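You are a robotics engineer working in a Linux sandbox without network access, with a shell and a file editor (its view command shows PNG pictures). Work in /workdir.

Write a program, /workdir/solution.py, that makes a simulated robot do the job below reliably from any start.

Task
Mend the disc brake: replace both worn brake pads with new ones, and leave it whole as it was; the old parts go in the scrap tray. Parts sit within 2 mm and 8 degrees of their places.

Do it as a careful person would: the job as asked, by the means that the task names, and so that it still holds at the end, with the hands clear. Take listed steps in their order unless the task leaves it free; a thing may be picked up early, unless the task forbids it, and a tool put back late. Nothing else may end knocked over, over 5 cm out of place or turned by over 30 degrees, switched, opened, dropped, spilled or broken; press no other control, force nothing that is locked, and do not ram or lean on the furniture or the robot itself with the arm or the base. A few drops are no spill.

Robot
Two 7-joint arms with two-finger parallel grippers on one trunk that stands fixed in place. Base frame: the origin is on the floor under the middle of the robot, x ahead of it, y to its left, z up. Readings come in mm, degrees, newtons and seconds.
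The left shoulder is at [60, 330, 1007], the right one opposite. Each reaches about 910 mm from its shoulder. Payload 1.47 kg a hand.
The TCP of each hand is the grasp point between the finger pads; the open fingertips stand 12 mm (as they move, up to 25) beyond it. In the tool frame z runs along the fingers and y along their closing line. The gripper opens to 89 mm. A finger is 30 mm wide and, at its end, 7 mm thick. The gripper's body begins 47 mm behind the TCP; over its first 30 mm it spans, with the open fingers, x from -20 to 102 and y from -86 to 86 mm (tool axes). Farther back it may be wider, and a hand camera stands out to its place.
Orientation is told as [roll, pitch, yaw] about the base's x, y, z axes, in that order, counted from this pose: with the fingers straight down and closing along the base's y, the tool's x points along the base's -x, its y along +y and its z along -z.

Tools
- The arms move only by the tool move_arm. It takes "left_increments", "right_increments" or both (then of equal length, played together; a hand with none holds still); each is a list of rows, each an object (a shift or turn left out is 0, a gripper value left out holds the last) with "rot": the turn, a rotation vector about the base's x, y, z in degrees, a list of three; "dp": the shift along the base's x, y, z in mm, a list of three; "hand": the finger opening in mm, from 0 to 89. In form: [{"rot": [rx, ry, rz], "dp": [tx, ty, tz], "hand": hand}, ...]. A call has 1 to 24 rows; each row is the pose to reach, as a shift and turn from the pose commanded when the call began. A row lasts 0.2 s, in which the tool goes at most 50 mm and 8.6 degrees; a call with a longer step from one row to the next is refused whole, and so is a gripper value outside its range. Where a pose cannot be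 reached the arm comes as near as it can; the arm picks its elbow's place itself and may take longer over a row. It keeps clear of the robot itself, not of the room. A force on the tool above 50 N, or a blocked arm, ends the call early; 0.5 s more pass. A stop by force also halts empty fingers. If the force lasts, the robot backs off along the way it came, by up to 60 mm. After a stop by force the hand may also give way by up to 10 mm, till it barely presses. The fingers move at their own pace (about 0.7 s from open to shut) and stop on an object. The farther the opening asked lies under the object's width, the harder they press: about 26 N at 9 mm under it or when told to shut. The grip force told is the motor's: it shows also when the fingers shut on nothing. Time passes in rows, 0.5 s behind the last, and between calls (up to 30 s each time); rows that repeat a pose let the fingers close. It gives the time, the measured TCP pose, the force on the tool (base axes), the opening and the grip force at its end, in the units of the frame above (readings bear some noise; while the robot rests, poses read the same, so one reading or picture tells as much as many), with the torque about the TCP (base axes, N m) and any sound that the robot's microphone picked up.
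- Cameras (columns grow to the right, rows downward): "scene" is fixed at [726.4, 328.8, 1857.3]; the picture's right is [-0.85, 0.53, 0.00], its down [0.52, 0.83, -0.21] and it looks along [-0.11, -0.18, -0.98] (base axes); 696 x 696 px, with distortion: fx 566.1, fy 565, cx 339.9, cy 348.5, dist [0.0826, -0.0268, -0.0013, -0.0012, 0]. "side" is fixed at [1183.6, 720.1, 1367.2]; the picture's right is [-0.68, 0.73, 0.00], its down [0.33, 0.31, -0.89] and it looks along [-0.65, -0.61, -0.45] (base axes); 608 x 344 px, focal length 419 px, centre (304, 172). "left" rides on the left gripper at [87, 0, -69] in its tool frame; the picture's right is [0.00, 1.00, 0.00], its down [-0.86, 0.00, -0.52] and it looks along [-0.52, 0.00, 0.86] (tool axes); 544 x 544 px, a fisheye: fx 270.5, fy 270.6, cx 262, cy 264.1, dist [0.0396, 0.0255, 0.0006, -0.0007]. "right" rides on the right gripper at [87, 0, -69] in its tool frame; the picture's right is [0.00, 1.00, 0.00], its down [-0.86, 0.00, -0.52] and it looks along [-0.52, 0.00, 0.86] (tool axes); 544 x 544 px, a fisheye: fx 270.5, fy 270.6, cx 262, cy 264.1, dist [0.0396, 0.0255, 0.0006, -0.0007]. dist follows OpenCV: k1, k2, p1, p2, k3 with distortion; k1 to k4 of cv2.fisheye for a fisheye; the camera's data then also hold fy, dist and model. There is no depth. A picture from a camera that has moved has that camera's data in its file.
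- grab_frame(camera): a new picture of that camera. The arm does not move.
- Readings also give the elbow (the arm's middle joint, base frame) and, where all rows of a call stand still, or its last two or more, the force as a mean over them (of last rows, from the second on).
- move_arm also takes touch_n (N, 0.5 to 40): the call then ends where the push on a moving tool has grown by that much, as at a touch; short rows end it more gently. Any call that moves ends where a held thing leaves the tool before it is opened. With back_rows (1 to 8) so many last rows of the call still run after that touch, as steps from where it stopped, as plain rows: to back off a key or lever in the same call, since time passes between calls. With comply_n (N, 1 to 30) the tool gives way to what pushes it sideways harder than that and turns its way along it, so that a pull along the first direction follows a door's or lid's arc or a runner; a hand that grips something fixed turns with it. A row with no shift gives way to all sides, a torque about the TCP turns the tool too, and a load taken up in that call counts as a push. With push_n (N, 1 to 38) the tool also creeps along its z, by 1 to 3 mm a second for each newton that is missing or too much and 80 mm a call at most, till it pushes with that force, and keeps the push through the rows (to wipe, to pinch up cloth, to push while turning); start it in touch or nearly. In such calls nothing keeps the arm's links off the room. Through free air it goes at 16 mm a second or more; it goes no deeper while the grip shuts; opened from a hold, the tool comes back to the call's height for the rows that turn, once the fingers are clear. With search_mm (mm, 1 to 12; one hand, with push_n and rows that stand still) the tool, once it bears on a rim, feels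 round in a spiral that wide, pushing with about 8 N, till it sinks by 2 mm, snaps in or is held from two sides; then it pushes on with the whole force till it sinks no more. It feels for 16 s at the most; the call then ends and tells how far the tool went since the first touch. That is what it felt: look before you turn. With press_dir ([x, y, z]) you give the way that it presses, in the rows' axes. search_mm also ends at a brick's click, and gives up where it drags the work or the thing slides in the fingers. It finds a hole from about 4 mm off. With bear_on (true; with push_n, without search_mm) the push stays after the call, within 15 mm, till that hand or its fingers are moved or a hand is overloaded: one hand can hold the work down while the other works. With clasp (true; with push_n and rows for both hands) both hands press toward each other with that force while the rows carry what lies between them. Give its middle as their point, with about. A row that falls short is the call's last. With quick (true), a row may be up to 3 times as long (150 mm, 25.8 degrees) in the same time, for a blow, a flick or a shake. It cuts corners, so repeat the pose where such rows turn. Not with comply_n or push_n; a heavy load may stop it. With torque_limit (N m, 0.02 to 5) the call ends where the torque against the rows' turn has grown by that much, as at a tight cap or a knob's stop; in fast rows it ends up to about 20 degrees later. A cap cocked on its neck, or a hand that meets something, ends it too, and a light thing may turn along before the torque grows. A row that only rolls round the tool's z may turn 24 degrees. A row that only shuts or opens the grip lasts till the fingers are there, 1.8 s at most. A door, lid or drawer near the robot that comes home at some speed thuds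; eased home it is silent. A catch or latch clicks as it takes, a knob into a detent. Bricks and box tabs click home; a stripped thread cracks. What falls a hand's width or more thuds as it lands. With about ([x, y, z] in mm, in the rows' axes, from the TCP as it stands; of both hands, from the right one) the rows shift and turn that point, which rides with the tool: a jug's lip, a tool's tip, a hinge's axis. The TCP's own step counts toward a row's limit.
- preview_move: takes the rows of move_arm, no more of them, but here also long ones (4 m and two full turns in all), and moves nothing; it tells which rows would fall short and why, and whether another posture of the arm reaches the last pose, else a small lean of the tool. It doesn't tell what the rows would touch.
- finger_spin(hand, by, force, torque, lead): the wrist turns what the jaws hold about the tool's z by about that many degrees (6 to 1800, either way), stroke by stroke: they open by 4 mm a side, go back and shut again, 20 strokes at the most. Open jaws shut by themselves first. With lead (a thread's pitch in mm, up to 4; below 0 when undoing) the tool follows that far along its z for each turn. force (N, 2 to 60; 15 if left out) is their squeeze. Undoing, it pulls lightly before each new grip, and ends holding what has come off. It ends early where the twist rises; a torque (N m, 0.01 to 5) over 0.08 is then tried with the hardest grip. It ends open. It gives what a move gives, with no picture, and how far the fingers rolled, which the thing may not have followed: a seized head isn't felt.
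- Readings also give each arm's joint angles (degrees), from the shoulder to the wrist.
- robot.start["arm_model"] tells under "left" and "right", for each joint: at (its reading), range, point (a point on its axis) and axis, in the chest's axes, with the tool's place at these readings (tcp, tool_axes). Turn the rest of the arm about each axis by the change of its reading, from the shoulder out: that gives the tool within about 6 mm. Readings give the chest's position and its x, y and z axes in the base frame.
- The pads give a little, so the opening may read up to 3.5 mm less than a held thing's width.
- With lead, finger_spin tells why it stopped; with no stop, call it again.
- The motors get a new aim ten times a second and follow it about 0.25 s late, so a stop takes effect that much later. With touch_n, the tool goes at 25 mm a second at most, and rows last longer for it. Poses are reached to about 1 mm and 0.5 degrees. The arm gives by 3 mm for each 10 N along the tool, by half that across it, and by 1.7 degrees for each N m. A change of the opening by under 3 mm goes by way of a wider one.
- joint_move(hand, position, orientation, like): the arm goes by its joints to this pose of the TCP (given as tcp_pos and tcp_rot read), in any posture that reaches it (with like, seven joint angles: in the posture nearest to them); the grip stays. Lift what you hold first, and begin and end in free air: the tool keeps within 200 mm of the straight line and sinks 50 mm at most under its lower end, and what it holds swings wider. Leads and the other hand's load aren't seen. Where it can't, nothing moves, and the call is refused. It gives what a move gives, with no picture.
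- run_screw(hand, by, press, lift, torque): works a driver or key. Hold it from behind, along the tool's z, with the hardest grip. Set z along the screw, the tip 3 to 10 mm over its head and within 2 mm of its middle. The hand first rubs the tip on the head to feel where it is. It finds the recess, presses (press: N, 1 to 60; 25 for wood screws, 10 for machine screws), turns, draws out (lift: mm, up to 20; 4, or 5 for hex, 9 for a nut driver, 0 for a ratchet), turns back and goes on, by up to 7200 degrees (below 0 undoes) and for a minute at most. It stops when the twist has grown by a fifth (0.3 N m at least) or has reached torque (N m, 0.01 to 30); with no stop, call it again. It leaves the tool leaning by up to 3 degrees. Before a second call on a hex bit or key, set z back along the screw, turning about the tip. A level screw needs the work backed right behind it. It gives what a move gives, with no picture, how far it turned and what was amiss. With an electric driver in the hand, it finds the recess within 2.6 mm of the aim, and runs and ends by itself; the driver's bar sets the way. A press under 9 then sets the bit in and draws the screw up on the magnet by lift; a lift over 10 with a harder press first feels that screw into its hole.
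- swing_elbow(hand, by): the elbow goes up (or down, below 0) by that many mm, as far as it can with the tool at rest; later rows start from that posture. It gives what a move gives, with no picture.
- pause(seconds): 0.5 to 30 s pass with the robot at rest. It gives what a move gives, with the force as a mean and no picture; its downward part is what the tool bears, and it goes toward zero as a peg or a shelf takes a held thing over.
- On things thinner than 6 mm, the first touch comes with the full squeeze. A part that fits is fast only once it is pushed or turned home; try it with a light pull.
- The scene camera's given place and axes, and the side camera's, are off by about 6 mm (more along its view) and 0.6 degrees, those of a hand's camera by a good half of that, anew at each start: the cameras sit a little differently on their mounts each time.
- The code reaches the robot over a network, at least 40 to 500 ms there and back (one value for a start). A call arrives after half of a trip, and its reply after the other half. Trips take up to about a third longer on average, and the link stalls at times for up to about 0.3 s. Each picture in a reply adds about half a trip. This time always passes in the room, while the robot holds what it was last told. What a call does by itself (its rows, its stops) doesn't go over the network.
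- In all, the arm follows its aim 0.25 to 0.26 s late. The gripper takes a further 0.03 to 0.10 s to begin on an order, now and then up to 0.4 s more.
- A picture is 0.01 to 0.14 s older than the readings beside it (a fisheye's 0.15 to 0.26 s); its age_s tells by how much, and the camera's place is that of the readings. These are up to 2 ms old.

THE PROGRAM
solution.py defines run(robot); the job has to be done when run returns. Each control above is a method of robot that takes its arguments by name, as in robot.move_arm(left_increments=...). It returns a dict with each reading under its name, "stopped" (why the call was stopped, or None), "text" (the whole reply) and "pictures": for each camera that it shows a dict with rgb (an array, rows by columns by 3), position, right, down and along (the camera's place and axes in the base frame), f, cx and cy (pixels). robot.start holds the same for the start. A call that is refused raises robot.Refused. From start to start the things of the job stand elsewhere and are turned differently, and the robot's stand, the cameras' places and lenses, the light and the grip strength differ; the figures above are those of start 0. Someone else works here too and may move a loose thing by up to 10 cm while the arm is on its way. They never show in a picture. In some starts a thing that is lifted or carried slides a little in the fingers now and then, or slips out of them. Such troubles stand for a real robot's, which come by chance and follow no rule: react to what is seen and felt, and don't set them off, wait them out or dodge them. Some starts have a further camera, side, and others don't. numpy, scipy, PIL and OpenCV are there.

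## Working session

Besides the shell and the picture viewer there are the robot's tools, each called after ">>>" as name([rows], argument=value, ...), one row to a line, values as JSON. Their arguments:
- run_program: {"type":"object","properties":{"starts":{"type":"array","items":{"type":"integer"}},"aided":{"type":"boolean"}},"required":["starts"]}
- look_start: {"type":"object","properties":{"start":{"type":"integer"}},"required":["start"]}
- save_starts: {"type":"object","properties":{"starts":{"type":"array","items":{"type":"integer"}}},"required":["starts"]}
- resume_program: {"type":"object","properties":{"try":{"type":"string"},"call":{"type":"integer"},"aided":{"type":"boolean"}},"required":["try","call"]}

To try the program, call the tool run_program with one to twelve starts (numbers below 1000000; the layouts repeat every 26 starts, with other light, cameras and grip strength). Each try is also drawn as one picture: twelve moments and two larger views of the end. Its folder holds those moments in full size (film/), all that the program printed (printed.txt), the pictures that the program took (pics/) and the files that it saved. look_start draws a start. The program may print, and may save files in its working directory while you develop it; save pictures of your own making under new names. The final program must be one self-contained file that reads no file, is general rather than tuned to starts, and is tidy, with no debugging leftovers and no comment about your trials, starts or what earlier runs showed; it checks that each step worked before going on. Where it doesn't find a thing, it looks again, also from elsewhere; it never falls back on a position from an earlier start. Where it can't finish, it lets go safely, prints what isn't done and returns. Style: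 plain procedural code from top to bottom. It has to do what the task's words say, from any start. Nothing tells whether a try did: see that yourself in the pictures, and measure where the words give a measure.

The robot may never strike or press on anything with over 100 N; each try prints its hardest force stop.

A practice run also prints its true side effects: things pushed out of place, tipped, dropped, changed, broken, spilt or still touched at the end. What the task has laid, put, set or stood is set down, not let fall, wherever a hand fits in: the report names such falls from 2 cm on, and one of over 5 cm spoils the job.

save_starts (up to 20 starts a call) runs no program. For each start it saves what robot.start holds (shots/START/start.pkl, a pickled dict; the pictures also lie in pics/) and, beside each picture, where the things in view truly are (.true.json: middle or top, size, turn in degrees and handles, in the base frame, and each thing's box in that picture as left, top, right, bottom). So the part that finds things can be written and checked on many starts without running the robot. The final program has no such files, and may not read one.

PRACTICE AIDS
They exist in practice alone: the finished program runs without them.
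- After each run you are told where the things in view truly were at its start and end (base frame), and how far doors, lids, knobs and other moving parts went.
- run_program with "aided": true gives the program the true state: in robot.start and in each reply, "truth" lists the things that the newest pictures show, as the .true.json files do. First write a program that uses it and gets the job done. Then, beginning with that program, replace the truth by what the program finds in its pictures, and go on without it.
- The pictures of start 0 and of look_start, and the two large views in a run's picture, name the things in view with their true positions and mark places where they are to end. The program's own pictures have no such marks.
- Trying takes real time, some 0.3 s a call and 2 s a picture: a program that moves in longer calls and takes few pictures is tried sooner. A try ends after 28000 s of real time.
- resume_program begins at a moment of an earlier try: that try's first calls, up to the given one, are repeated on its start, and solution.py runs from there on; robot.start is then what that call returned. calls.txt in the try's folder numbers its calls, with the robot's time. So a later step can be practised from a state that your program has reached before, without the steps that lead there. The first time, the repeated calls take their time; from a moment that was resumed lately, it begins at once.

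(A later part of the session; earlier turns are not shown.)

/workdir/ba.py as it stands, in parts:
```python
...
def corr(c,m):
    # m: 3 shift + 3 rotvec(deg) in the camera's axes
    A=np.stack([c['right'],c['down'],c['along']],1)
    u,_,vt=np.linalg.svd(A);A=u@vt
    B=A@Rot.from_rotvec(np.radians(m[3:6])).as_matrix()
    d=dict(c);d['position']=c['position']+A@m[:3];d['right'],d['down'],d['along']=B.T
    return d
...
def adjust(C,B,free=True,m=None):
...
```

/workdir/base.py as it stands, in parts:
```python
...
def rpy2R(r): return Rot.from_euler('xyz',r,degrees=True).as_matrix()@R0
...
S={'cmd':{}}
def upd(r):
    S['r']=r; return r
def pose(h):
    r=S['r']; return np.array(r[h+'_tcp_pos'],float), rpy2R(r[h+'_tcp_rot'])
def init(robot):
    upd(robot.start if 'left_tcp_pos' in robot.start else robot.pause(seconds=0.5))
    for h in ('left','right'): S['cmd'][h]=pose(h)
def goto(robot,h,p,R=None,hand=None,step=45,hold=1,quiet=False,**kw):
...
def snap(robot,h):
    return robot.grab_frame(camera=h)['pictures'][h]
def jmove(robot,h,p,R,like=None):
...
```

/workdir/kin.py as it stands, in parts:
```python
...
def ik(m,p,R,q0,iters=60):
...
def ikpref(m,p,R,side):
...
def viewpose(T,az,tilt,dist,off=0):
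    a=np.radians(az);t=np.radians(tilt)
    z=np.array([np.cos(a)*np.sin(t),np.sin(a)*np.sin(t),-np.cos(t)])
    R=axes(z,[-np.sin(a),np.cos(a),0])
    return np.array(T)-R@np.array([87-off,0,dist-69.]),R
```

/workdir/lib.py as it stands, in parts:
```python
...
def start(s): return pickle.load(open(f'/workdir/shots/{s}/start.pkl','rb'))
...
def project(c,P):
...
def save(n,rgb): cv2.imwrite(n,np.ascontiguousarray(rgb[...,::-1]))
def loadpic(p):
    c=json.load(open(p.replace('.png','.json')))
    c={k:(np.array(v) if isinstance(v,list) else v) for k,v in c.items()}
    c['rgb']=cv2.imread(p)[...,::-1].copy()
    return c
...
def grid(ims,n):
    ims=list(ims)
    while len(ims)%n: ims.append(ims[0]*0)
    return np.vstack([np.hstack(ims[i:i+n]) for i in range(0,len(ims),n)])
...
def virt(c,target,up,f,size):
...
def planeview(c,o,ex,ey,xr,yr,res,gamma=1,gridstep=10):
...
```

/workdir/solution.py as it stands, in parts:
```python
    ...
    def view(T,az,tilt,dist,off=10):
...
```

>>> run_program(starts=[6], aided=true)

```text
start 6: the program ran to its end; ended at 109 s after 77 calls; force stops 0; side effects: br pin is still touched; picture: runs/006_start6/film.png
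truly, at the start (base frame, mm): pad spacer middle [550.0, 10.0, 920.0], turned -90.0 degrees; new brake pad middle [400.0, -171.0, 833.0], turned 40.0 degrees; new brake pad middle [612.0, -136.0, 827.0], turned 74.0 degrees; pad pin middle [544.0, 10.0, 915.0], turned -90.0 degrees; worn brake pad middle [560.0, 10.0, 911.0], turned -90.0 degrees; worn brake pad middle [540.0, 10.0, 911.0], turned 90.0 degrees; scrap top [435.0, 145.0, 824.0], turned -90.0 degrees; scrap tray middle [435.0, 145.0, 835.0], turned -90.0 degrees; leaflet middle [626.0, 304.0, 953.0], turned -89.0 degrees
truly, at the end (base frame, mm): pad spacer middle [550.0, 10.0, 920.0], turned -90.0 degrees; new brake pad middle [400.0, -171.0, 833.0], turned 40.0 degrees; new brake pad middle [612.0, -136.0, 827.0], turned 74.0 degrees; pad pin middle [503.0, 8.0, 980.0], turned -90.0 degrees; worn brake pad middle [560.0, 10.0, 911.0], turned -90.0 degrees; worn brake pad middle [540.0, 10.0, 911.0], turned 90.0 degrees; scrap top [435.0, 145.0, 824.0], turned -90.0 degrees; scrap tray middle [435.0, 145.0, 835.0], turned -90.0 degrees; spray bottle middle [770.0, -140.0, 932.0], turned 110.0 degrees; leaflet middle [626.0, 304.0, 953.0], turned -89.0 degrees; spray bottle trigger middle [780.0, -169.0, 1000.0], turned to -0.0 degrees (shut 0.0, open 20.0)
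truly, parts that move: spray bottle trigger turns from 0 (shut) to 20 (open) degrees: -0 at the start, -0 to -0 on the way, -0 at the end; sliding jaw slides from 0 (shut) to 125 (open) mm: 0 at the start, 0 to 0 on the way, 0 at the end
.3  0.   0. ] [35.0, 19.7, 2.1, 92.6, -1.0, 67.8, -142.7] F [0.2, -1.2, 0.3] T [0.02, -0.04, 0.0] w 23.8 0.1 87.8
right goto [516.5  10.  934. ] err [0.5 1.  0.1] [-0.3 -0.1 -0. ] [34.8, 20.8, 2.3, 95.3, -1.2, 64.0, -142.5] F [0.1, -0.3, 0.8] T [0.03, 0.0, 0.01] w 23.8 0.1 90.1
right goto [516.5  10.  934. ] err [0.6 0.2 0.2] [-0.3  0.  -0.1] [34.9, 20.8, 2.3, 95.4, -1.2, 64.1, -142.4] F [-1.1, -3.0, 0.6] T [-0.04, 0.01, -0.06] w 10.8 28.3 92.2
right goto [515.5  10.  934. ] err [1.5 0.1 0.2] [-0.3  0.   0. ] [34.8, 20.7, 2.3, 95.5, -1.2, 64.0, -142.5] F [-0.5, -1.1, -0.6] T [-0.03, 0.0, -0.04] w 10.8 27.7 93.8
right goto [514.5  10.  934. ] err [2.5 0.  0.1] [-0.2 -0.2 -0. ] [34.8, 20.6, 2.3, 95.7, -1.2, 63.8, -142.5] F [3.2, -0.1, 0.4] T [-0.01, -0.01, 0.0] w 10.8 27.6 95.1
right goto [513.5  10.  934. ] err [ 3.2 -0.2  0.4] [-0.2 -0.2 -0. ] [34.8, 20.4, 2.3, 95.9, -1.2, 63.7, -142.5] F [5.6, 1.3, -0.4] T [0.05, -0.02, 0.05] w 10.8 27.6 96.4
right goto [512.5  10.  934. ] err [ 4.2 -0.2  0.4] [-0.2 -0.2 -0. ] [34.8, 20.4, 2.3, 95.9, -1.2, 63.7, -142.4] F [6.1, 0.9, -1.3] T [-0.02, -0.02, 0.05] w 10.8 28.3 97.7
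right goto [511.5  10.  934. ] err [ 3.6 -0.1  0.4] [-0.2 -0.3 -0. ] [34.9, 20.1, 2.3, 96.3, -1.3, 63.4, -142.3] F [6.1, 1.0, 0.2] T [0.0, -0.05, 0.07] w 10.8 28.0 98.9
right goto [510.  10. 934.] err [ 3.4 -0.1  0.4] [-0.2 -0.3 -0.1] [34.9, 19.8, 2.4, 96.8, -1.3, 63.3, -142.2] F [5.5, 1.2, 0.8] T [0.0, -0.1, 0.03] w 10.8 28.0 100.2
right goto [508.  10. 934.] err [ 2.9 -0.1  0.4] [-0.1 -0.3 -0. ] [35.0, 19.5, 2.5, 97.3, -1.3, 63.1, -142.1] F [5.7, 0.7, -0.4] T [0.02, -0.09, 0.08] w 10.8 27.9 101.5
right goto [505.  10. 934.] err [ 3.1 -0.1  0.3] [-0.2 -0.3 -0.1] [35.1, 19.0, 2.6, 97.9, -1.3, 62.9, -141.8] F [5.8, 0.5, -0.4] T [0.05, -0.05, 0.03] w 10.8 28.2 102.8
right goto [500.  10. 934.] err [1.8 0.  0.7] [-0.2 -0.2 -0. ] [35.3, 18.2, 2.8, 99.0, -1.3, 62.8, -141.5] F [2.3, -0.1, 0.5] T [0.0, -0.08, -0.08] w 10.8 27.7 104.1
right goto [490.  10. 934.] err [ 0.4 -0.3  0.2] [-0.2 -0.1  0.1] [35.6, 16.6, 3.1, 101.4, -1.3, 62.1, -140.9] F [-1.1, 0.3, 1.3] T [0.02, -0.07, 0.0] w 10.8 27.9 105.3
   TXT heard: pop
right goto [475.  10. 934.] err [ 0.6 -0.5 -0.6] [-0.3  0.   0. ] [36.1, 14.4, 3.6, 104.4, -1.3, 61.3, -139.9] F [0.3, -0.5, -0.4] T [-0.02, -0.01, 0.01] w 10.8 28.2 106.6
right goto [ 475.   10. 1000.] err [ 1.  -1.7 -0.4] [-0.3 -0.1 -0. ] [35.5, 11.9, 4.2, 96.9, -1.2, 71.4, -140.1] F [0.0, 0.0, -0.8] T [0.03, -0.02, 0.02] w 10.8 28.2 108.6
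```

```bash
cd /workdir; grep -av "TXT" runs/006_start6/printed.txt | cut -c1-190 | sed -n '2,26p'; cat > t1.py <<'E'
from ba import *
np.set_printoptions(precision=2,suppress=True)
fs=sorted(glob.glob('runs/006_start6/pics/*right.png'))[1:];print([f[-13:-10] for f in fs])
C=[loadpic(f) for f in fs]
B=np.array([[-27,57,828],[-27,-57,828],[27,57,828],[27,-57,828],[17,-88,826],[17,-162,826],[-147,-88,826],[-147,-162,826]])+[550,10,0]
m,B,obs,e=adjust(C,B,free=False)
def f(x):
    cc=[corr(c,x[:6]) for c in C];P=x[6:].reshape(-1,3)
    return np.concatenate([project(cc[i],P[k])[0]-uv for i,k,uv in obs])
r=least_squares(f,np.r_[m,B.ravel()],loss='soft_l1',f_scale=.5)
print(r.x[:6]);print(r.x[6:].reshape(-1,3)-[550,10,0]);e=r.fun.reshape(-1,2);print(np.median(np.abs(e)))
for i in range(len(C)):
    s=[j for j,o in enumerate(obs) if o[0]==i]; print(i,len(s),e[s].mean(0),e[s].std(0))
np.save('m006.npy',r.x[:6])
E
python3 t1.py 2>/dev/null
```

```text
right jmove [ 547.  -50. 1050.] err [ 0.6 -0.1 -0.3] [0.  0.1 0. ] [28.6, 17.1, 1.5, 81.5, -0.3, 81.5, -150.0] [  29.65   16.91    0.3    81.8    -0.08   81.29 -150.05] None 2.0
right goto [547. -50. 977.] err [-2.  -0.2 -1.3] [0.  0.1 0. ] [28.2, 17.2, 2.1, 93.6, -0.6, 69.2, -149.7] F [-0.3, 0.0, 0.5] T [0.01, -0.01, 0.02] w 89.1 0.1 5.7
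    pred [  29.64   17.4     0.29   93.05   -0.09   69.54 -150.04]
right jmove [ 463.9  -50.  1050. ] err [ 0.   0.  -0.6] [-0.17 -0.2  -0.2 ] [39.8, -13.8, 1.7, 126.7, -26.8, 47.0, -123.3] [  41.04  -13.9     0.47  126.7   -26.75   47.07 -123.54] None 1.89
right goto [463.9 -50.  985.3] err [-1.1  1.4  0.8] [-0.17  0.   -0.2 ] [38.3, -10.2, 2.3, 133.3, -31.8, 37.8, -117.1] F [-0.2, 0.7, -0.2] T [0.04, -0.02, 0.02] w 89.1 0.1 10.7
    pred [  39.53  -10.28    0.74  133.55  -31.93   37.38 -117.34]
right jmove [ 502. -115. 1050.] err [ 0.4 -0.5  0.3] [0.1 0.2 0.1] [34.1, 2.5, -8.5, 100.3, 0.6, 77.3, -154.6] [  25.61    2.32    0.33  100.56   -0.01   77.11 -154.05] None 1.69999999999999
right goto [ 502. -115.  871.] err [ 1.6 -0.8 -0.3] [0.1 0.2 0.1] [32.4, 11.2, -7.0, 119.9, 2.0, 49.1, -155.8] F [-0.4, 0.6, -0.3] T [0.03, 0.02, 0.01] w 89.1 0.0 16.1
    pred [  25.62   10.83    0.33  120.33   -0.08   48.83 -154.  ]
right jmove [ 464.1 -115.  1050. ] err [-0.4  0.  -0.3] [0.08 0.1  0.06] [37.6, -25.6, -2.7, 141.2, -40.0, 36.6, -118.4] [  37.77  -25.59   -2.87  141.14  -40.26   36.76 -118.23] None 1.6999
right goto [ 464.1 -115.   903.2] err [-0.5  1.2  0.1] [0.08 0.2  0.06] [24.8, -9.3, 4.1, 148.1, -74.0, 18.1, -83.5] F [-0.3, -0.1, 0.0] T [-0.01, 0.01, 0.01] w 89.1 0.1 21.9
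    pred [ 22.99  -9.39   5.73 148.13 -74.21  17.89 -83.26]
right jmove [ 607. -115. 1050.] err [-0.3 -0.1 -0.5] [-0.2 -0.   0.1] [21.9, 23.0, -0.6, 73.1, 0.1, 83.9, -158.7] [  21.01   23.03    0.61   73.07   -0.23   83.9  -158.4 ] None 2.30000000000
right goto [ 607. -115.  871.] err [0.5 1.5 1.5] [0. 0. 0.] [20.7, 28.0, 1.1, 95.1, -0.6, 57.0, -158.0] F [0.3, -0.2, -0.2] T [0.01, -0.02, 0.03] w 89.1 0.0 28.2
    pred [  20.99   27.81    0.56   95.6    -0.31   56.59 -158.34]
right jmove [ 562.6 -115.  1050. ] err [-0.4  0.3 -0.6] [-0.23 -0.1  -0.09] [24.6, -8.7, 2.1, 127.2, -35.8, 29.5, -126.7] [  23.8    -8.8     2.62  127.28  -35.     29.25 -127.51] None 2.0
right goto [ 562.6 -115.   910.9] err [ 0.5  3.1 -2.7] [-0.23  0.   -0.19] [20.6, 5.6, 2.2, 131.5, -70.9, 15.7, -92.1] F [0.0, -0.5, 0.1] T [-0.05, 0.04, -0.01] w 89.1 0.0 34.5
    pred [ 18.48   4.94   3.81 131.96 -70.39  15.26 -93.06]
right jmove [ 582.5   10.  1050. ] err [ 0.3 -1.2  0.2] [ 0.14  0.2  -0.06] [36.2, 6.4, 2.7, 110.1, -48.8, 36.2, -107.6] [  36.49    6.49    2.49  110.03  -49.32   36.22 -107.24] None 2.2000
right goto [582.5  10.  986.4] err [-0.2 -2.5 -0.9] [ 0.14  0.3  -0.06] [36.3, 10.5, 1.3, 114.2, -58.4, 30.4, -96.9] F [0.8, 0.2, 0.4] T [-0.05, 0.0, 0.0] w 89.1 0.0 41.0
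    pred [ 36.89  10.73   0.91 113.82 -58.72  30.62 -96.6 ]
right jmove [ 490. -107. 1050.] err [ 0.2 -0.4  0. ] [-0.1 -0.2 -0.1] [28.4, 0.8, -0.9, 102.3, -0.2, 76.7, -62.4] [ 27.87   0.92  -0.47 102.21   0.01  76.87 -62.6 ] None 1.8999999999999986
right goto [ 490. -107.  977.] err [-0.1 -1.7  1.7] [-0.2 -0.1  0. ] [28.0, 2.2, -0.7, 112.4, -0.2, 65.3, -62.6] F [0.3, -0.2, -0.2] T [-0.01, -0.02, -0.01] w 89.1 0.0 46.2
    pred [ 27.87   2.45  -0.47 112.41   0.03  65.13 -62.61]
right jmove [ 433.  -50. 1050.] err [ 0.2 -0.2  0.1] [-0.1 -0.   0.1] [30.9, -2.5, 5.9, 106.1, 0.2, 76.4, 36.6] [ 37.2   -2.59  -0.31 106.2   -0.01  76.39  36.9 ] None 2.8999999999999986
['005', '009', '015', '020', '025', '030', '035', '040', '045', '049', '055', '060', '065', '069', '075', '079', '093', '095']
61 rms 0.5591347251452599 med 0.36547505093879806 m [ 0.35 -0.24 -6.89 -0.48  0.32  0.3 ]
[ 0.65  0.4  -7.52 -0.44  0.18  0.25]
[[ -27.1    56.44  828.12]
 [ -27.26  -57.72  828.52]
 [  25.55   56.28  829.23]
 [  26.47  -57.8   828.51]
 [  16.74  -88.64  828.4 ]
 [  16.89 -162.89  828.02]
 [-146.7   -88.51  828.3 ]
 [-129.63 -166.41  821.86]]
0.13761729507348264
0 6 [ 0.01 -0.36] [0.12 0.09]
1 6 [-0.02  0.33] [0.13 0.08]
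2 1 [-0.06 -0.19] [0. 0.]
3 0 [nan nan] [nan nan]
4 4 [-0.02  0.23] [0.12 0.06]
5 0 [nan nan] [nan nan]
6 1 [-0.43 -0.22] [0. 0.]
7 4 [-0.01  0.01] [0.03 0.08]
8 6 [0.02 0.17] [0.07 0.12]
9 1 [-0.15 -0.63] [0. 0.]
10 6 [-0.04 -0.08] [0.15 0.15]
11 1 [-0.58  0.09] [0. 0.]
12 1 [ 0.11 -0.25] [0. 0.]
13 0 [nan nan] [nan nan]
14 5 [-0.01 -0.2 ] [0.08 0.09]
15 5 [ 0.04 -0.1 ] [0.14 0.13]
16 7 [ 0.21 -0.05] [0.12 0.13]
17 7 [-0.03  0.21] [0.15 0.1 ]
```

```bash
cd /workdir; cat > t2.py <<'E'
from ba import *
m=np.load('m006.npy')
L=lambda n: corr(loadpic(f'runs/006_start6/pics/{n:03d}_right.png'),m)
O=np.array([550,9.3,0])
ims=[planeview(L(15),O+[0,0,834],[0,-1,0],[1,0,0],(100,150),(-155,-105),11,0.6,5),
planeview(L(20),O+[-142,0,0],[0,-1,0],[0,0,1],(100,150),(810,860),11,0.6,5),
planeview(L(20),O+[-120,0,0],[0,-1,0],[0,0,1],(100,150),(810,860),11,0.6,5),
planeview(L(55+5),O+[0,-137,0],[1,0,0],[0,0,1],(-155,-105),(810,860),11,0.6,5),
planeview(L(55+5),O+[0,-145,0],[1,0,0],[0,0,1],(-115,-65),(810,860),11,0.6,5),
planeview(L(65),O+[0,-143,0],[1,0,0],[0,0,1],(-25,25),(810,860),11,0.6,5)]
save('v/a.png',grid(ims,3))
E
python3 t2.py
```

```text
(no output)
```

View /workdir/v/a.png

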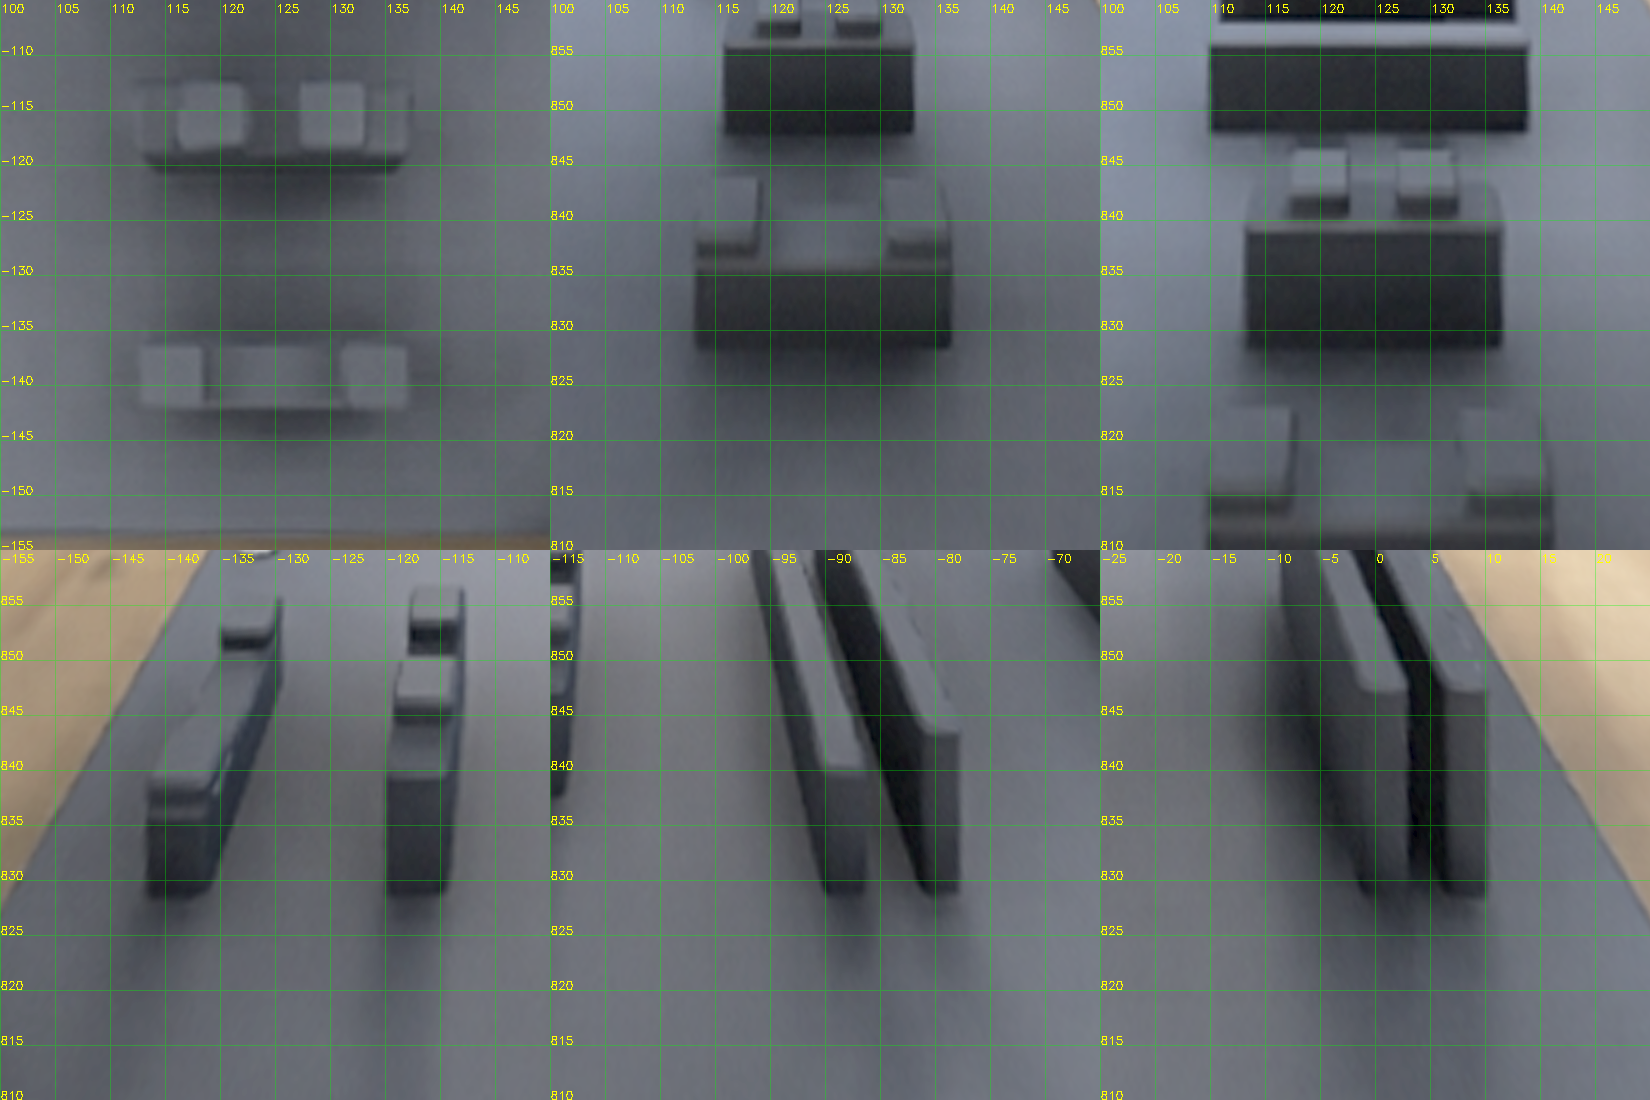

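```bash
cd /workdir; cat > efit.py <<'E'
from ba import *
import itertools
def box_samples(boxes,step=1.5):
    # boxes: (n,6) lo/hi -> sample spec (box, corner bits, axis, t)
    out=[]
    for k,b in enumerate(boxes):
        for ax in range(3):
            L=b[2*ax+1]-b[2*ax];n=max(1,min(14,int(L/step)))
            for s in itertools.product((0,1),repeat=2):
                for t in (np.arange(n)+.5)/n*0.8+0.1:
                    w=list(s);w.insert(ax,t);out.append([k,ax]+w)
    return np.array(out)
def pts(boxes,sp):
    b=boxes[sp[:,0].astype(int)].reshape(-1,3,2)
    return b[...,0]+(b[...,1]-b[...,0])*sp[:,2:]
def blocked(P,C,boxes,eps=0.15):
    d=(C-P)[:,None];d=np.where(np.abs(d)<1e-9,1e-9,d)
    b=boxes.reshape(-1,3,2)
    t0=(b[None,...,0]+eps-P[:,None])/d;t1=(b[None,...,1]-eps-P[:,None])/d
    return ((np.minimum(t0,t1).max(2)<np.maximum(t0,t1).min(2))&(np.maximum(t0,t1).min(2)>0)).any(1)
def visible(boxes,sp,Cl):
    P=pts(boxes,sp)
    n=np.where(np.arange(3)[None]==sp[:,1:2],0,sp[:,2:]*2-1)
    front=((Cl-P)*n>0).any(1)
    return front&~blocked(P,Cl,boxes)
def draw(c,boxes,T,view,color=(255,255,0)):
    sp=box_samples(boxes,0.7);R,t=T
    v=visible(boxes,sp,R.T@(c['position']-t))
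    uv=project(view,pts(boxes,sp)[v]@R.T+t)
    im=view['rgb']
    for u in uv:
        if np.isfinite(u).all() and abs(u).max()<5000: cv2.circle(im,(int(u[0]*8),int(u[1]*8)),8,color,-1,cv2.LINE_AA,3)
    return im
def show(c,boxes,T,target,mm,size=550,gamma=0.6,dots=True):
    d=np.linalg.norm(c['position']-target)
    v=virt(c,target,[0,0,1] if abs((target-c['position'])[2])/d<0.9 else -c['down'],size*d/mm,(size,size))
    v['rgb']=(255*(v['rgb']/255.)**gamma).astype(np.uint8)
    return draw(c,boxes,T,v) if dots else v['rgb']
def match(c,P,D,rng):
    uv=project(c,P);tg=project(c,P+0.2*D)-uv;tg/=np.linalg.norm(tg,axis=1,keepdims=True)+1e-9
    nr=np.stack([-tg[:,1],tg[:,0]],1);s=np.arange(-rng-1,rng+1.01,.25)
    im=np.sqrt(c['rgb'].astype(np.float32))*16
    prof=0
    for a in (-1,0,1):
        q=(uv[:,None]+nr[:,None]*s[None,:,None]+a*tg[:,None]).astype(np.float32)
        prof=prof+cv2.remap(im,q[...,0],q[...,1],cv2.INTER_CUBIC)/3
    g=np.linalg.norm(prof[:,4:]-prof[:,:-4],axis=2);s=s[2:-2]
    k=(g*np.exp(-.5*(s/rng)**2)).argmax(1);gm=g[np.arange(len(k)),k]
    w=np.clip(g-0.6*gm[:,None],0,None)*(np.abs(s[None]-s[k][:,None])<1.3)
    off=(w*s).sum(1)/(w.sum(1)+1e-9)
    ok=(gm>7)&(k>0)&(k<len(s)-1)&(uv.min(1)>5)&(uv.max(1)<539)
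    return uv+nr*off[:,None],nr,ok
def fit(C,model,x0,rngs=(3,2,1.5,1.5),prior=0.3):
    # model(x)-> boxes, list of (R,t) per view
    x=np.array(x0,float)
    for rng in rngs:
        boxes,Ts=model(x);sp=box_samples(boxes);M=[]
        for c,(R,t) in zip(C,Ts):
            v=visible(boxes,sp,R.T@(c['position']-t));s=sp[v]
            q,nr,ok=match(c,pts(boxes,s)@R.T+t,R.T[s[:,1].astype(int)],rng)
            M.append((s[ok],q[ok],nr[ok]))
        def f(y):
            boxes,Ts=model(y)
            return np.concatenate([((project(c,pts(boxes,s)@R.T+t)-q)*nr).sum(1) for c,(R,t),(s,q,nr) in zip(C,Ts,M)]+[prior*(y-x0)])
        r=least_squares(f,x,loss='cauchy',f_scale=0.4);x=r.x
    print('n',len(r.fun),'med',np.median(np.abs(r.fun)).round(3))
    return x
E
cat > t2.py <<'E'
from efit import *
np.set_printoptions(precision=2,suppress=True,linewidth=150)
m=np.load('m006.npy')
L=lambda n: corr(loadpic(f'runs/006_start6/pics/{n:03d}_right.png'),m)
O=np.array([550,9.3,0])
d=dict(z0=828,vc=-125,a0=-90,a1=-86.5,a2=-81,a3=-77.5,ha=840,hb=843,w=20,pitch=45,s0=-1.5,s1=2,s2=5.5,s3=9,hs=847,ws=18,c0=-142,c1=-136,hc=835.5,wc=12,e0=-119,e1=-113,he=839,hk=838,hl=841.5,g1=6.2,g2=2.5,g3=8.3)
def model(x):
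    globals().update(zip(d,x))
    b=[]
    for k in (0,1):
        b+=[[a0+k*pitch,a1+k*pitch,vc-w,vc+w,z0,ha],[a2+k*pitch,a3+k*pitch,vc-w,vc+w,z0,hb]]
    b+=[[s0,s1,vc-ws,vc+ws,z0,hs],[s2,s3,vc-ws,vc+ws,z0,hs],[c0,c1,vc-wc,vc+wc,z0,hc],[e0,e1,vc-wc,vc+wc,z0,he]]
    b+=[[c0,c1,vc-wc,vc-g1,hc,hk],[c0,c1,vc+g1,vc+wc,hc,hk],[e0,e1,vc-g3,vc-g2,he,hl],[e0,e1,vc+g2,vc+g3,he,hl]]
    return np.array(b),[(np.eye(3),O)]*20
C=[L(n) for n in (15,20,25,30,49,60,65)]
x=fit(C,model,np.array(list(d.values()),float),(4,3,2,2,1.5,1.5))
print({k:round(float(v),1) for k,v in zip(d,x)})
b,T=model(x)
save('v/a.png',grid([show(L(n),b,T[0],O+[u,-125,836],75) for n,u in ((15,-105),(20,-100),(25,-20),(30,-20),(60,-105),(65,-20))],3))
E
python3 t2.py
```

```text
n 2864 med 0.318
{'z0': 828.2, 'vc': -125.0, 'a0': -90.0, 'a1': -85.9, 'a2': -81.1, 'a3': -77.4, 'ha': 839.3, 'hb': 843.4, 'w': 19.5, 'pitch': 43.9, 's0': -1.0, 's1': 3.2, 's2': 6.5, 's3': 6.5, 'hs': 847.2, 'ws': 17.6, 'c0': -142.0, 'c1': -136.3, 'hc': 835.4, 'wc': 11.7, 'e0': -120.0, 'e1': -114.3, 'he': 839.0, 'hk': 838.2, 'hl': 842.4, 'g1': 6.3, 'g2': 2.4, 'g3': 7.6}
```

View /workdir/v/a.png

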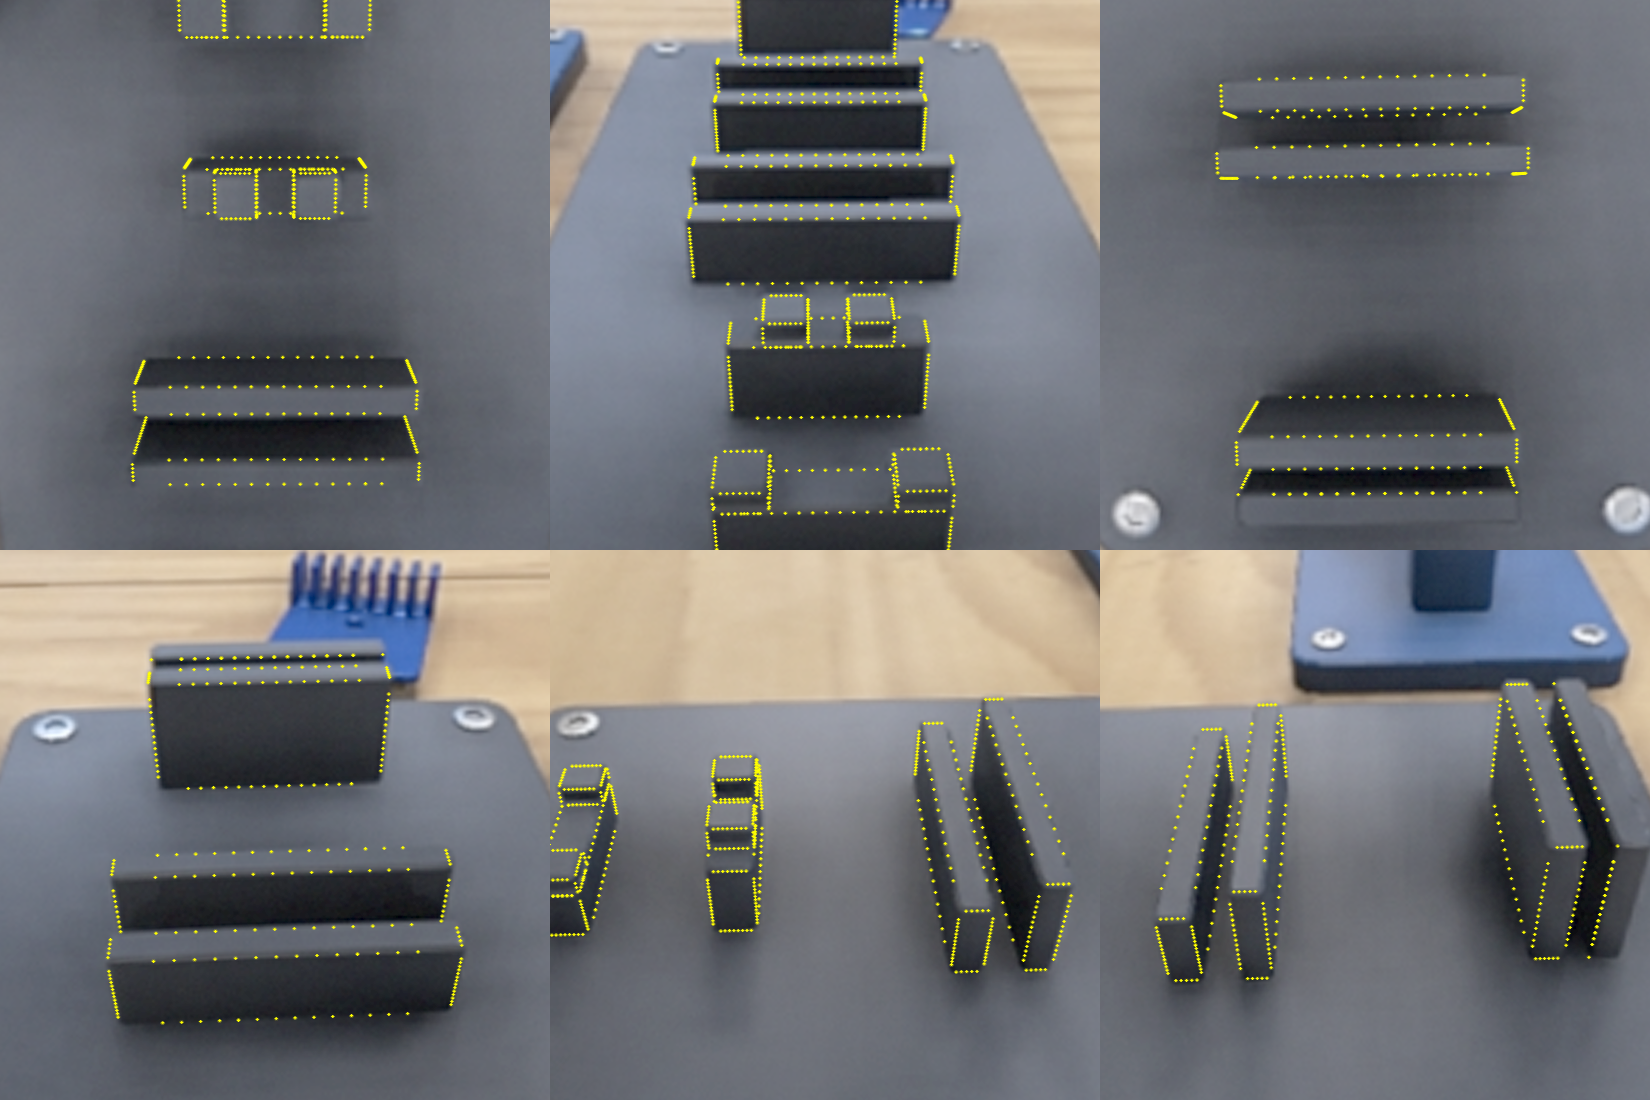

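```bash
cd /workdir; cat >> base.py <<'E'
def settle(robot,h,p,R=None,tol=0.25,n=4):
    # move, then take up the remaining error that the readings show
    p=np.array(p,float)
    r=goto(robot,h,p,R,hold=2,quiet=True)
    for i in range(n):
        e=p-pose(h)[0]
        if np.abs(e).max()<tol: break
        r=goto(robot,h,S['cmd'][h][0]+e,hold=1,quiet=True)
        print('    settle',e,'->',p-pose(h)[0])
    return r
E
cat base.py kin.py > solution.py; cat >> solution.py <<'E'
def run(robot):
    init(robot); M=robot.start['arm_model']
    h='right'
    goto(robot,'left',[250,330,1280])
    O=np.array([550,9.3,0.]); R=rpy2R([0,0,0])
    def view(T,az,tilt,dist,off=10):
        p,R=viewpose(O+T,az,tilt,dist,off)
        q=ikpref(M[h],p,R,-1)
        if q is None: print('no ik',T,az,tilt); return
        up=p+[0,0,max(0,1050-p[2])]
        q2,ok=ik(M[h],up,R,q)
        if ok: jmove(robot,h,up,R,q2)
        else: print('no up'); return
        goto(robot,h,p,R,hold=3,quiet=True); snap(robot,h)
        goto(robot,h,up,R,quiet=True)
    def home(p):
        jmove(robot,h,O+p,R,ikpref(M[h],O+p,R,-1))
    def down(z,n=4):
        p=S['cmd'][h][0].copy();p[2]=z
        goto(robot,h,p,step=1.5,touch_n=n); r=upd(robot.pause(seconds=0.5)); print('DOWN',pose(h)[0]-O,r[h+'_contact_force'])
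    def lift(dz,step=45):
        goto(robot,h,S['cmd'][h][0]+[0,0,dz],step=step,hold=2)
    home([-33,0,1050])
    goto(robot,h,O+[-33.5,0,960],hand=22,hold=3)
    settle(robot,h,O+[-33,0,937.5]); snap(robot,h)
    goto(robot,h,None,hand=0,hold=3)
    goto(robot,h,S['cmd'][h][0]+[-42,0,0],step=4)
    lift(20);snap(robot,h)
    goto(robot,h,O+[-148.5,-125,950]); settle(robot,h,O+[-148.5,-125,873]); snap(robot,h)
    down(858)
    goto(robot,h,None,hand=22,hold=3); lift(30); snap(robot,h); lift(100)
    # spacer
    goto(robot,h,O+[0,0,1000],hand=42,hold=3)
    settle(robot,h,O+[0,0,960]); snap(robot,h)
    goto(robot,h,None,hand=10,hold=3)
    for i in range(3): lift(2)
    lift(40,5); lift(10); snap(robot,h)
    goto(robot,h,O+[4.8,-125,1010]); settle(robot,h,O+[4.8,-125,918]); snap(robot,h)
    down(890)
    goto(robot,h,None,hand=42,hold=3); lift(30); snap(robot,h); lift(100)
    view([0,0,910],0,0,110,0)
    view([0,0,910],90,45,100,0)
    # near pad
    home([-10,0,1050])
    goto(robot,h,O+[-10,0,980],hand=46,hold=3)
    settle(robot,h,O+[-10,0,946]); snap(robot,h)
    goto(robot,h,None,hand=15,hold=3)
    for i in range(3): lift(2)
    lift(40,5); lift(10); snap(robot,h)
    goto(robot,h,O+[-88,-125,1000]); settle(robot,h,O+[-88,-125,903]); snap(robot,h)
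    down(880)
    snap(robot,h)
E
```

```text
(no output)
```

>>> run_program(starts=[6], aided=true)

```text
start 6: the program ran to its end; ended at 112 s after 79 calls; force stops 0; side effects: br worn is still touched; picture: runs/007_start6/film.png
truly, at the start (base frame, mm): pad spacer middle [550.0, 10.0, 920.0], turned -90.0 degrees; new brake pad middle [400.0, -171.0, 833.0], turned 40.0 degrees; new brake pad middle [612.0, -136.0, 827.0], turned 74.0 degrees; pad pin middle [544.0, 10.0, 915.0], turned -90.0 degrees; worn brake pad middle [560.0, 10.0, 911.0], turned -90.0 degrees; worn brake pad middle [540.0, 10.0, 911.0], turned 90.0 degrees; scrap top [435.0, 145.0, 824.0], turned -90.0 degrees; scrap tray middle [435.0, 145.0, 835.0], turned -90.0 degrees; leaflet middle [626.0, 304.0, 953.0], turned -89.0 degrees
truly, at the end (base frame, mm): pad spacer middle [555.0, -116.0, 854.0], turned -90.0 degrees; new brake pad middle [400.0, -171.0, 833.0], turned 40.0 degrees; new brake pad middle [612.0, -136.0, 827.0], turned 74.0 degrees; pad pin middle [429.0, -115.0, 842.0], turned -90.0 degrees; worn brake pad middle [560.0, 10.0, 911.0], turned -90.0 degrees; worn brake pad middle [464.0, -117.0, 865.0], turned 90.0 degrees; scrap top [435.0, 145.0, 824.0], turned -90.0 degrees; scrap tray middle [435.0, 145.0, 835.0], turned -90.0 degrees; spray bottle middle [770.0, -140.0, 932.0], turned 110.0 degrees; spray bottle trigger middle [780.0, -169.0, 1000.0], turned to -0.0 degrees (shut 0.0, open 20.0); leaflet middle [626.0, 304.0, 953.0], turned -89.0 degrees
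truly, parts that move: spray bottle trigger turns from 0 (shut) to 20 (open) degrees: -0 at the start, -0 to -0 on the way, -0 at the end; sliding jaw slides from 0 (shut) to 125 (open) mm: 0 at the start, 0 to 0 on the way, 0 at the end
 jmove [ 540.     9.3 1050. ] err [-0.1 -0.4  0.1] [ 0.1 -0.1  0. ] [34.7, 22.9, 0.7, 73.2, -0.3, 83.7, -144.6] [  35.11   23.04    0.2    73.04   -0.07   83.91 -144.7 ] None 5.6000000000000085
right goto [540.    9.3 980. ] err [ 0.9 -0.7  0.6] [ 0.1 -0.1  0. ] [34.1, 22.8, 1.4, 84.8, -0.5, 72.3, -144.5] F [-0.2, 0.2, 0.9] T [0.01, -0.01, 0.03] w 46.2 0.0 84.5
    settle [0.  1.4 0.9] -> [-0.4 -0.3 -1.1]
    settle [-0.4 -0.3 -1.1] -> [ 0.2 -1.   0.5]
    settle [ 0.2 -1.   0.5] -> [-0.5 -0.3 -1. ]
    settle [-0.5 -0.3 -1. ] -> [0.3 0.6 1. ]
right goto [539.3   9.1 945.3] err [0.3 0.1 0. ] [ 0.2 -0.1  0. ] [33.7, 23.5, 1.8, 89.5, -0.7, 66.8, -144.3] F [0.4, 2.2, 0.6] T [0.07, -0.02, 0.02] w 34.1 28.6 92.3
right goto [539.3   9.1 947.3] err [-0.  -0.1 -1.1] [ 0.3 -0.1  0. ] [33.7, 23.3, 1.9, 89.7, -0.6, 66.7, -144.4] F [1.9, 5.0, -1.4] T [0.16, -0.04, -0.03] w 34.1 28.0 93.6
right goto [539.3   9.1 949.3] err [-0.  -0.2 -1.3] [ 0.3 -0.2 -0.1] [33.7, 23.2, 1.9, 89.5, -0.7, 66.9, -144.2] F [2.2, 3.3, -2.8] T [0.14, -0.09, -0.03] w 34.1 28.0 94.9
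right goto [539.3   9.1 951.3] err [-0.  -0.  -1.5] [ 0.3 -0.2 -0.1] [33.7, 23.1, 1.9, 89.4, -0.7, 67.1, -144.2] F [3.3, 4.2, -1.8] T [0.16, -0.13, -0.05] w 34.1 28.0 96.2
right goto [539.3   9.1 991.3] err [ 0.4 -0.3 -0.1] [ 0.1 -0.1  0. ] [33.4, 22.4, 2.3, 83.6, -0.9, 73.9, -144.2] F [-0.8, -0.4, 0.1] T [-0.03, 0.0, 0.0] w 34.1 28.0 98.9
right goto [ 539.3    9.1 1001.3] err [ 0.7 -1.6  0.7] [ 0.1 -0.1  0. ] [33.3, 22.3, 2.4, 82.1, -0.9, 75.6, -144.3] F [-1.0, 0.5, 0.0] T [-0.02, -0.02, 0.01] w 34.1 27.6 100.2
right goto [ 462.  -115.7 1000. ] err [-1.5  0.1 -2.8] [0.1 0.  0. ] [27.8, -4.0, 0.3, 116.4, 0.1, 67.5, -151.9] F [-0.1, 0.1, -1.5] T [0.0, -0.02, -0.04] w 34.1 27.8 102.1
    settle [1.4 1.1 0.6] -> [-1.  -0.5  0.4]
    settle [-1.  -0.5  0.4] -> [-0.9 -0.5 -0.9]
    settle [-0.9 -0.5 -0.9] -> [ 0.8 -0.5  0.4]
    settle [ 0.8 -0.5  0.4] -> [-0.3  0.6  0.9]
stopped stopped in row 5 (right hand): the force on the tool changed by as much as was asked; the commanded pose now lies on the row's line, as far along as the tool got
right goto [ 462.3 -116.1  880. ] err [ 0.8 -0.5 19.3] [ 0.1 -0.1  0. ] [27.3, 2.1, 0.6, 126.3, 0.0, 51.5, -152.1] F [-0.3, -0.4, -0.4] T [-0.01, 0.01, 0.0] w 34.1 27.9 110.2
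   TXT stopped in row 5 (right hand): the force on the tool changed by as much as was asked; the commanded pose now lies on the row's line, as far along as the tool got
DOWN [ -86.9 -125.9  899.3] [-0.3, 0.9, 0.7]
```

```bash
cd /workdir; grep -av "TXT stopped" runs/007_start6/printed.txt | sed -E 's/\[[-0-9., ]{35,}\] F/F/' | cut -c1-170 | sed -n '3,50p'; cat > t1.py <<'E'
from ba import *
import sys
np.set_printoptions(precision=2,suppress=True)
fs=sorted(glob.glob('runs/007_start6/pics/*right.png'))[1:];print([f[-13:-10] for f in fs])
m=np.load('m006.npy')
C=[corr(loadpic(f),m) for f in fs]
save('v/a.png',grid([(255*(c['rgb'][120:420,110:410]/255.)**.7).astype(np.uint8).repeat(4,0).repeat(4,1)[::3,::3] for c in C],5))
E
python3 t1.py
```

```text
right goto [516.5   9.3 960. ] err [-2.6  1.3 -0.2] [ 0.  -0.2  0. ] F [0.6, 0.3, 1.3] T [-0.04, -0.01, -0.01] w 21.7 0.1 5.8
    settle [ 0.  -0.1 -0.5] -> [0.1 0.  0.2]
right goto [517.    9.2 937. ] err [-0.2  0.6  0.3] [ 0.1 -0.2  0.1] F [0.8, 2.0, -0.2] T [0.04, -0.01, 0.09] w 10.6 28.3 10.5
right goto [475.    9.2 937. ] err [-0.3 -0.1  0. ] [ 0.  -0.2  0. ] F [0.1, 0.4, 0.8] T [-0.04, 0.02, 0.0] w 11.0 28.0 13.6
   TXT heard: pop
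right goto [475.    9.2 957. ] err [-0.3 -0.2 -1. ] [-0.  -0.2 -0.1] F [-0.1, -0.7, -0.5] T [0.02, -0.03, 0.0] w 11.0 28.0 14.9
right goto [ 401.5 -115.7  950. ] err [-0.5  1.5 -0.5] [-0.2  0.   0. ] F [-0.4, 0.6, -0.4] T [-0.03, 0.0, 0.0] w 11.0 28.3 16.9
    settle [-0.4 -0.2  1.5] -> [ 1.2 -0.5 -0.5]
    settle [ 1.2 -0.5 -0.5] -> [-0.9  0.4  0.6]
    settle [-0.9  0.4  0.6] -> [ 0.7  0.1 -0.5]
    settle [ 0.7  0.1 -0.5] -> [ 0.  -0.3 -0.6]
stopped stopped in row 9 (right hand): the force on the tool changed by as much as was asked; the commanded pose now lies on the row's line, as far along as the tool got
right goto [ 402.1 -115.9  858. ] err [0.3 0.4 6.2] [-0.2  0.   0. ] F [-0.4, 0.1, 0.8] T [0.01, -0.04, 0.02] w 11.0 27.8 25.7
DOWN [-148.2 -124.1  864.1] [0.6, -0.8, 0.0]
right goto [ 402.4 -115.5  864.2] err [-0.6  0.8 -0.1] [0. 0. 0.] F [0.9, 0.0, -0.1] T [0.0, 0.01, -0.01] w 21.6 0.0 28.6
right goto [ 402.4 -115.5  894.2] err [-0.3 -0.9  0.7] [0. 0. 0.] F [-0.8, -0.5, -0.2] T [0.03, 0.02, 0.0] w 21.6 0.0 29.9
right goto [ 402.4 -115.5  994.2] err [-0.9 -1.4  0.2] [0. 0. 0.] F [0.0, -0.4, 0.0] T [0.04, -0.02, -0.05] w 21.6 0.2 31.8
right goto [ 550.     9.3 1000. ] err [-0.1 -0.9  1.8] [0. 0. 0.] F [0.1, 0.4, 0.4] T [-0.02, 0.03, -0.03] w 41.8 0.0 34.1
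    settle [ 0.4  1.3 -1.2] -> [ 0.4  0.  -0.1]
    settle [ 0.4  0.  -0.1] -> [-0.7 -0.5  0.1]
    settle [-0.7 -0.5  0.1] -> [ 0.2 -0.6  0.1]
    settle [ 0.2 -0.6  0.1] -> [0.  0.7 0.9]
right goto [550.3   9.5 958.9] err [-0.8 -0.5  0.1] [0. 0. 0.] F [0.0, -0.3, -0.1] T [-0.03, 0.02, 0.01] w 27.9 28.3 41.7
right goto [550.3   9.5 960.9] err [-0.7 -0.2  0.4] [0. 0. 0.] F [-0.2, -0.4, 0.4] T [0.01, 0.01, -0.02] w 27.9 28.1 43.0
right goto [550.3   9.5 962.9] err [-0.1 -0.   0.6] [0. 0. 0.] F [0.9, 0.0, 1.0] T [0.01, 0.03, -0.02] w 27.9 27.7 44.2
right goto [550.3   9.5 964.9] err [-0.3 -0.1  0.8] [0. 0. 0.] F [-0.4, 0.3, -0.6] T [0.05, 0.0, 0.0] w 27.9 28.4 45.5
right goto [ 550.3    9.5 1004.9] err [ 1.1  0.1 -0.3] [0. 0. 0.] F [0.2, 0.2, -0.4] T [0.04, 0.02, -0.01] w 27.9 27.8 48.2
right goto [ 550.3    9.5 1014.9] err [ 2.   0.4 -0.2] [0. 0. 0.] F [-0.2, 0.1, -1.2] T [0.0, 0.03, -0.01] w 27.9 27.9 49.5
right goto [ 554.8 -115.7 1010. ] err [ 1.   0.5 -0.3] [0. 0. 0.] F [0.0, 0.5, -0.5] T [-0.03, 0.02, 0.01] w 27.9 28.2 51.2
    settle [-1.8  1.3  0.2] -> [ 1.  -1.  -1.1]
    settle [ 1.  -1.  -1.1] -> [-0.4  0.9  0.5]
    settle [-0.4  0.9  0.5] -> [ 0.6 -0.7 -0.9]
    settle [ 0.6 -0.7 -0.9] -> [0.1 0.1 0.4]
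stopped stopped in row 19 (right hand): the force on the tool changed by as much as was asked; the commanded pose now lies on the row's line, as far along as the tool got
right goto [ 554.2 -115.2  890. ] err [ 0.1 -0.1  3.3] [0. 0. 0.] F [0.4, 0.5, 0.9] T [-0.03, -0.02, -0.01] w 27.9 28.5 62.1
DOWN [   4.4 -124.6  893.3] [-0.3, 0.0, 0.1]
right goto [ 554.3 -115.3  893.3] err [0.1 0.  0. ] [0. 0. 0.] F [0.1, 0.3, -0.1] T [0.02, -0.02, -0.02] w 41.9 0.1 65.0
right goto [ 554.3 -115.3  923.3] err [-1.5  0.7 -0.4] [0. 0. 0.] F [-0.1, 0.9, 0.4] T [0.01, 0.01, 0.04] w 41.9 0.0 66.2
right goto [ 554.3 -115.3 1023.3] err [ 0.3 -0.4  0. ] [0. 0. 0.] F [0.1, -1.3, 0.0] T [-0.02, 0.01, -0.02] w 41.9 0.1 68.2
no up
right jmove [ 550.    48.9 1050. ] err [ 0.2  0.1 -0.2] [-0.1 -0.   0.1] [25.9, 12.7, 0.3, 99.5, 49.6, 56.4, 91.4] [26.43 12.53 -0.34 99.79 49.92 56.22 91.31] None 5.8999
right jmove [ 540.     9.3 1050. ] err [-0.1 -0.4  0.1] [ 0.1 -0.1  0. ] [34.7, 22.9, 0.7, 73.2, -0.3, 83.7, -144.6] [  35.11   23.04    0.2    73.04   -0.07   83.91 -144
right goto [540.    9.3 980. ] err [ 0.9 -0.7  0.6] [ 0.1 -0.1  0. ] F [-0.2, 0.2, 0.9] T [0.01, -0.01, 0.03] w 46.2 0.0 84.5
    settle [0.  1.4 0.9] -> [-0.4 -0.3 -1.1]
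    settle [-0.4 -0.3 -1.1] -> [ 0.2 -1.   0.5]
    settle [ 0.2 -1.   0.5] -> [-0.5 -0.3 -1. ]
    settle [-0.5 -0.3 -1. ] -> [0.3 0.6 1. ]
right goto [539.3   9.1 945.3] err [0.3 0.1 0. ] [ 0.2 -0.1  0. ] F [0.4, 2.2, 0.6] T [0.07, -0.02, 0.02] w 34.1 28.6 92.3
['007', '012', '020', '026', '036', '045', '053', '059', '065', '076', '085', '093', '097']
```

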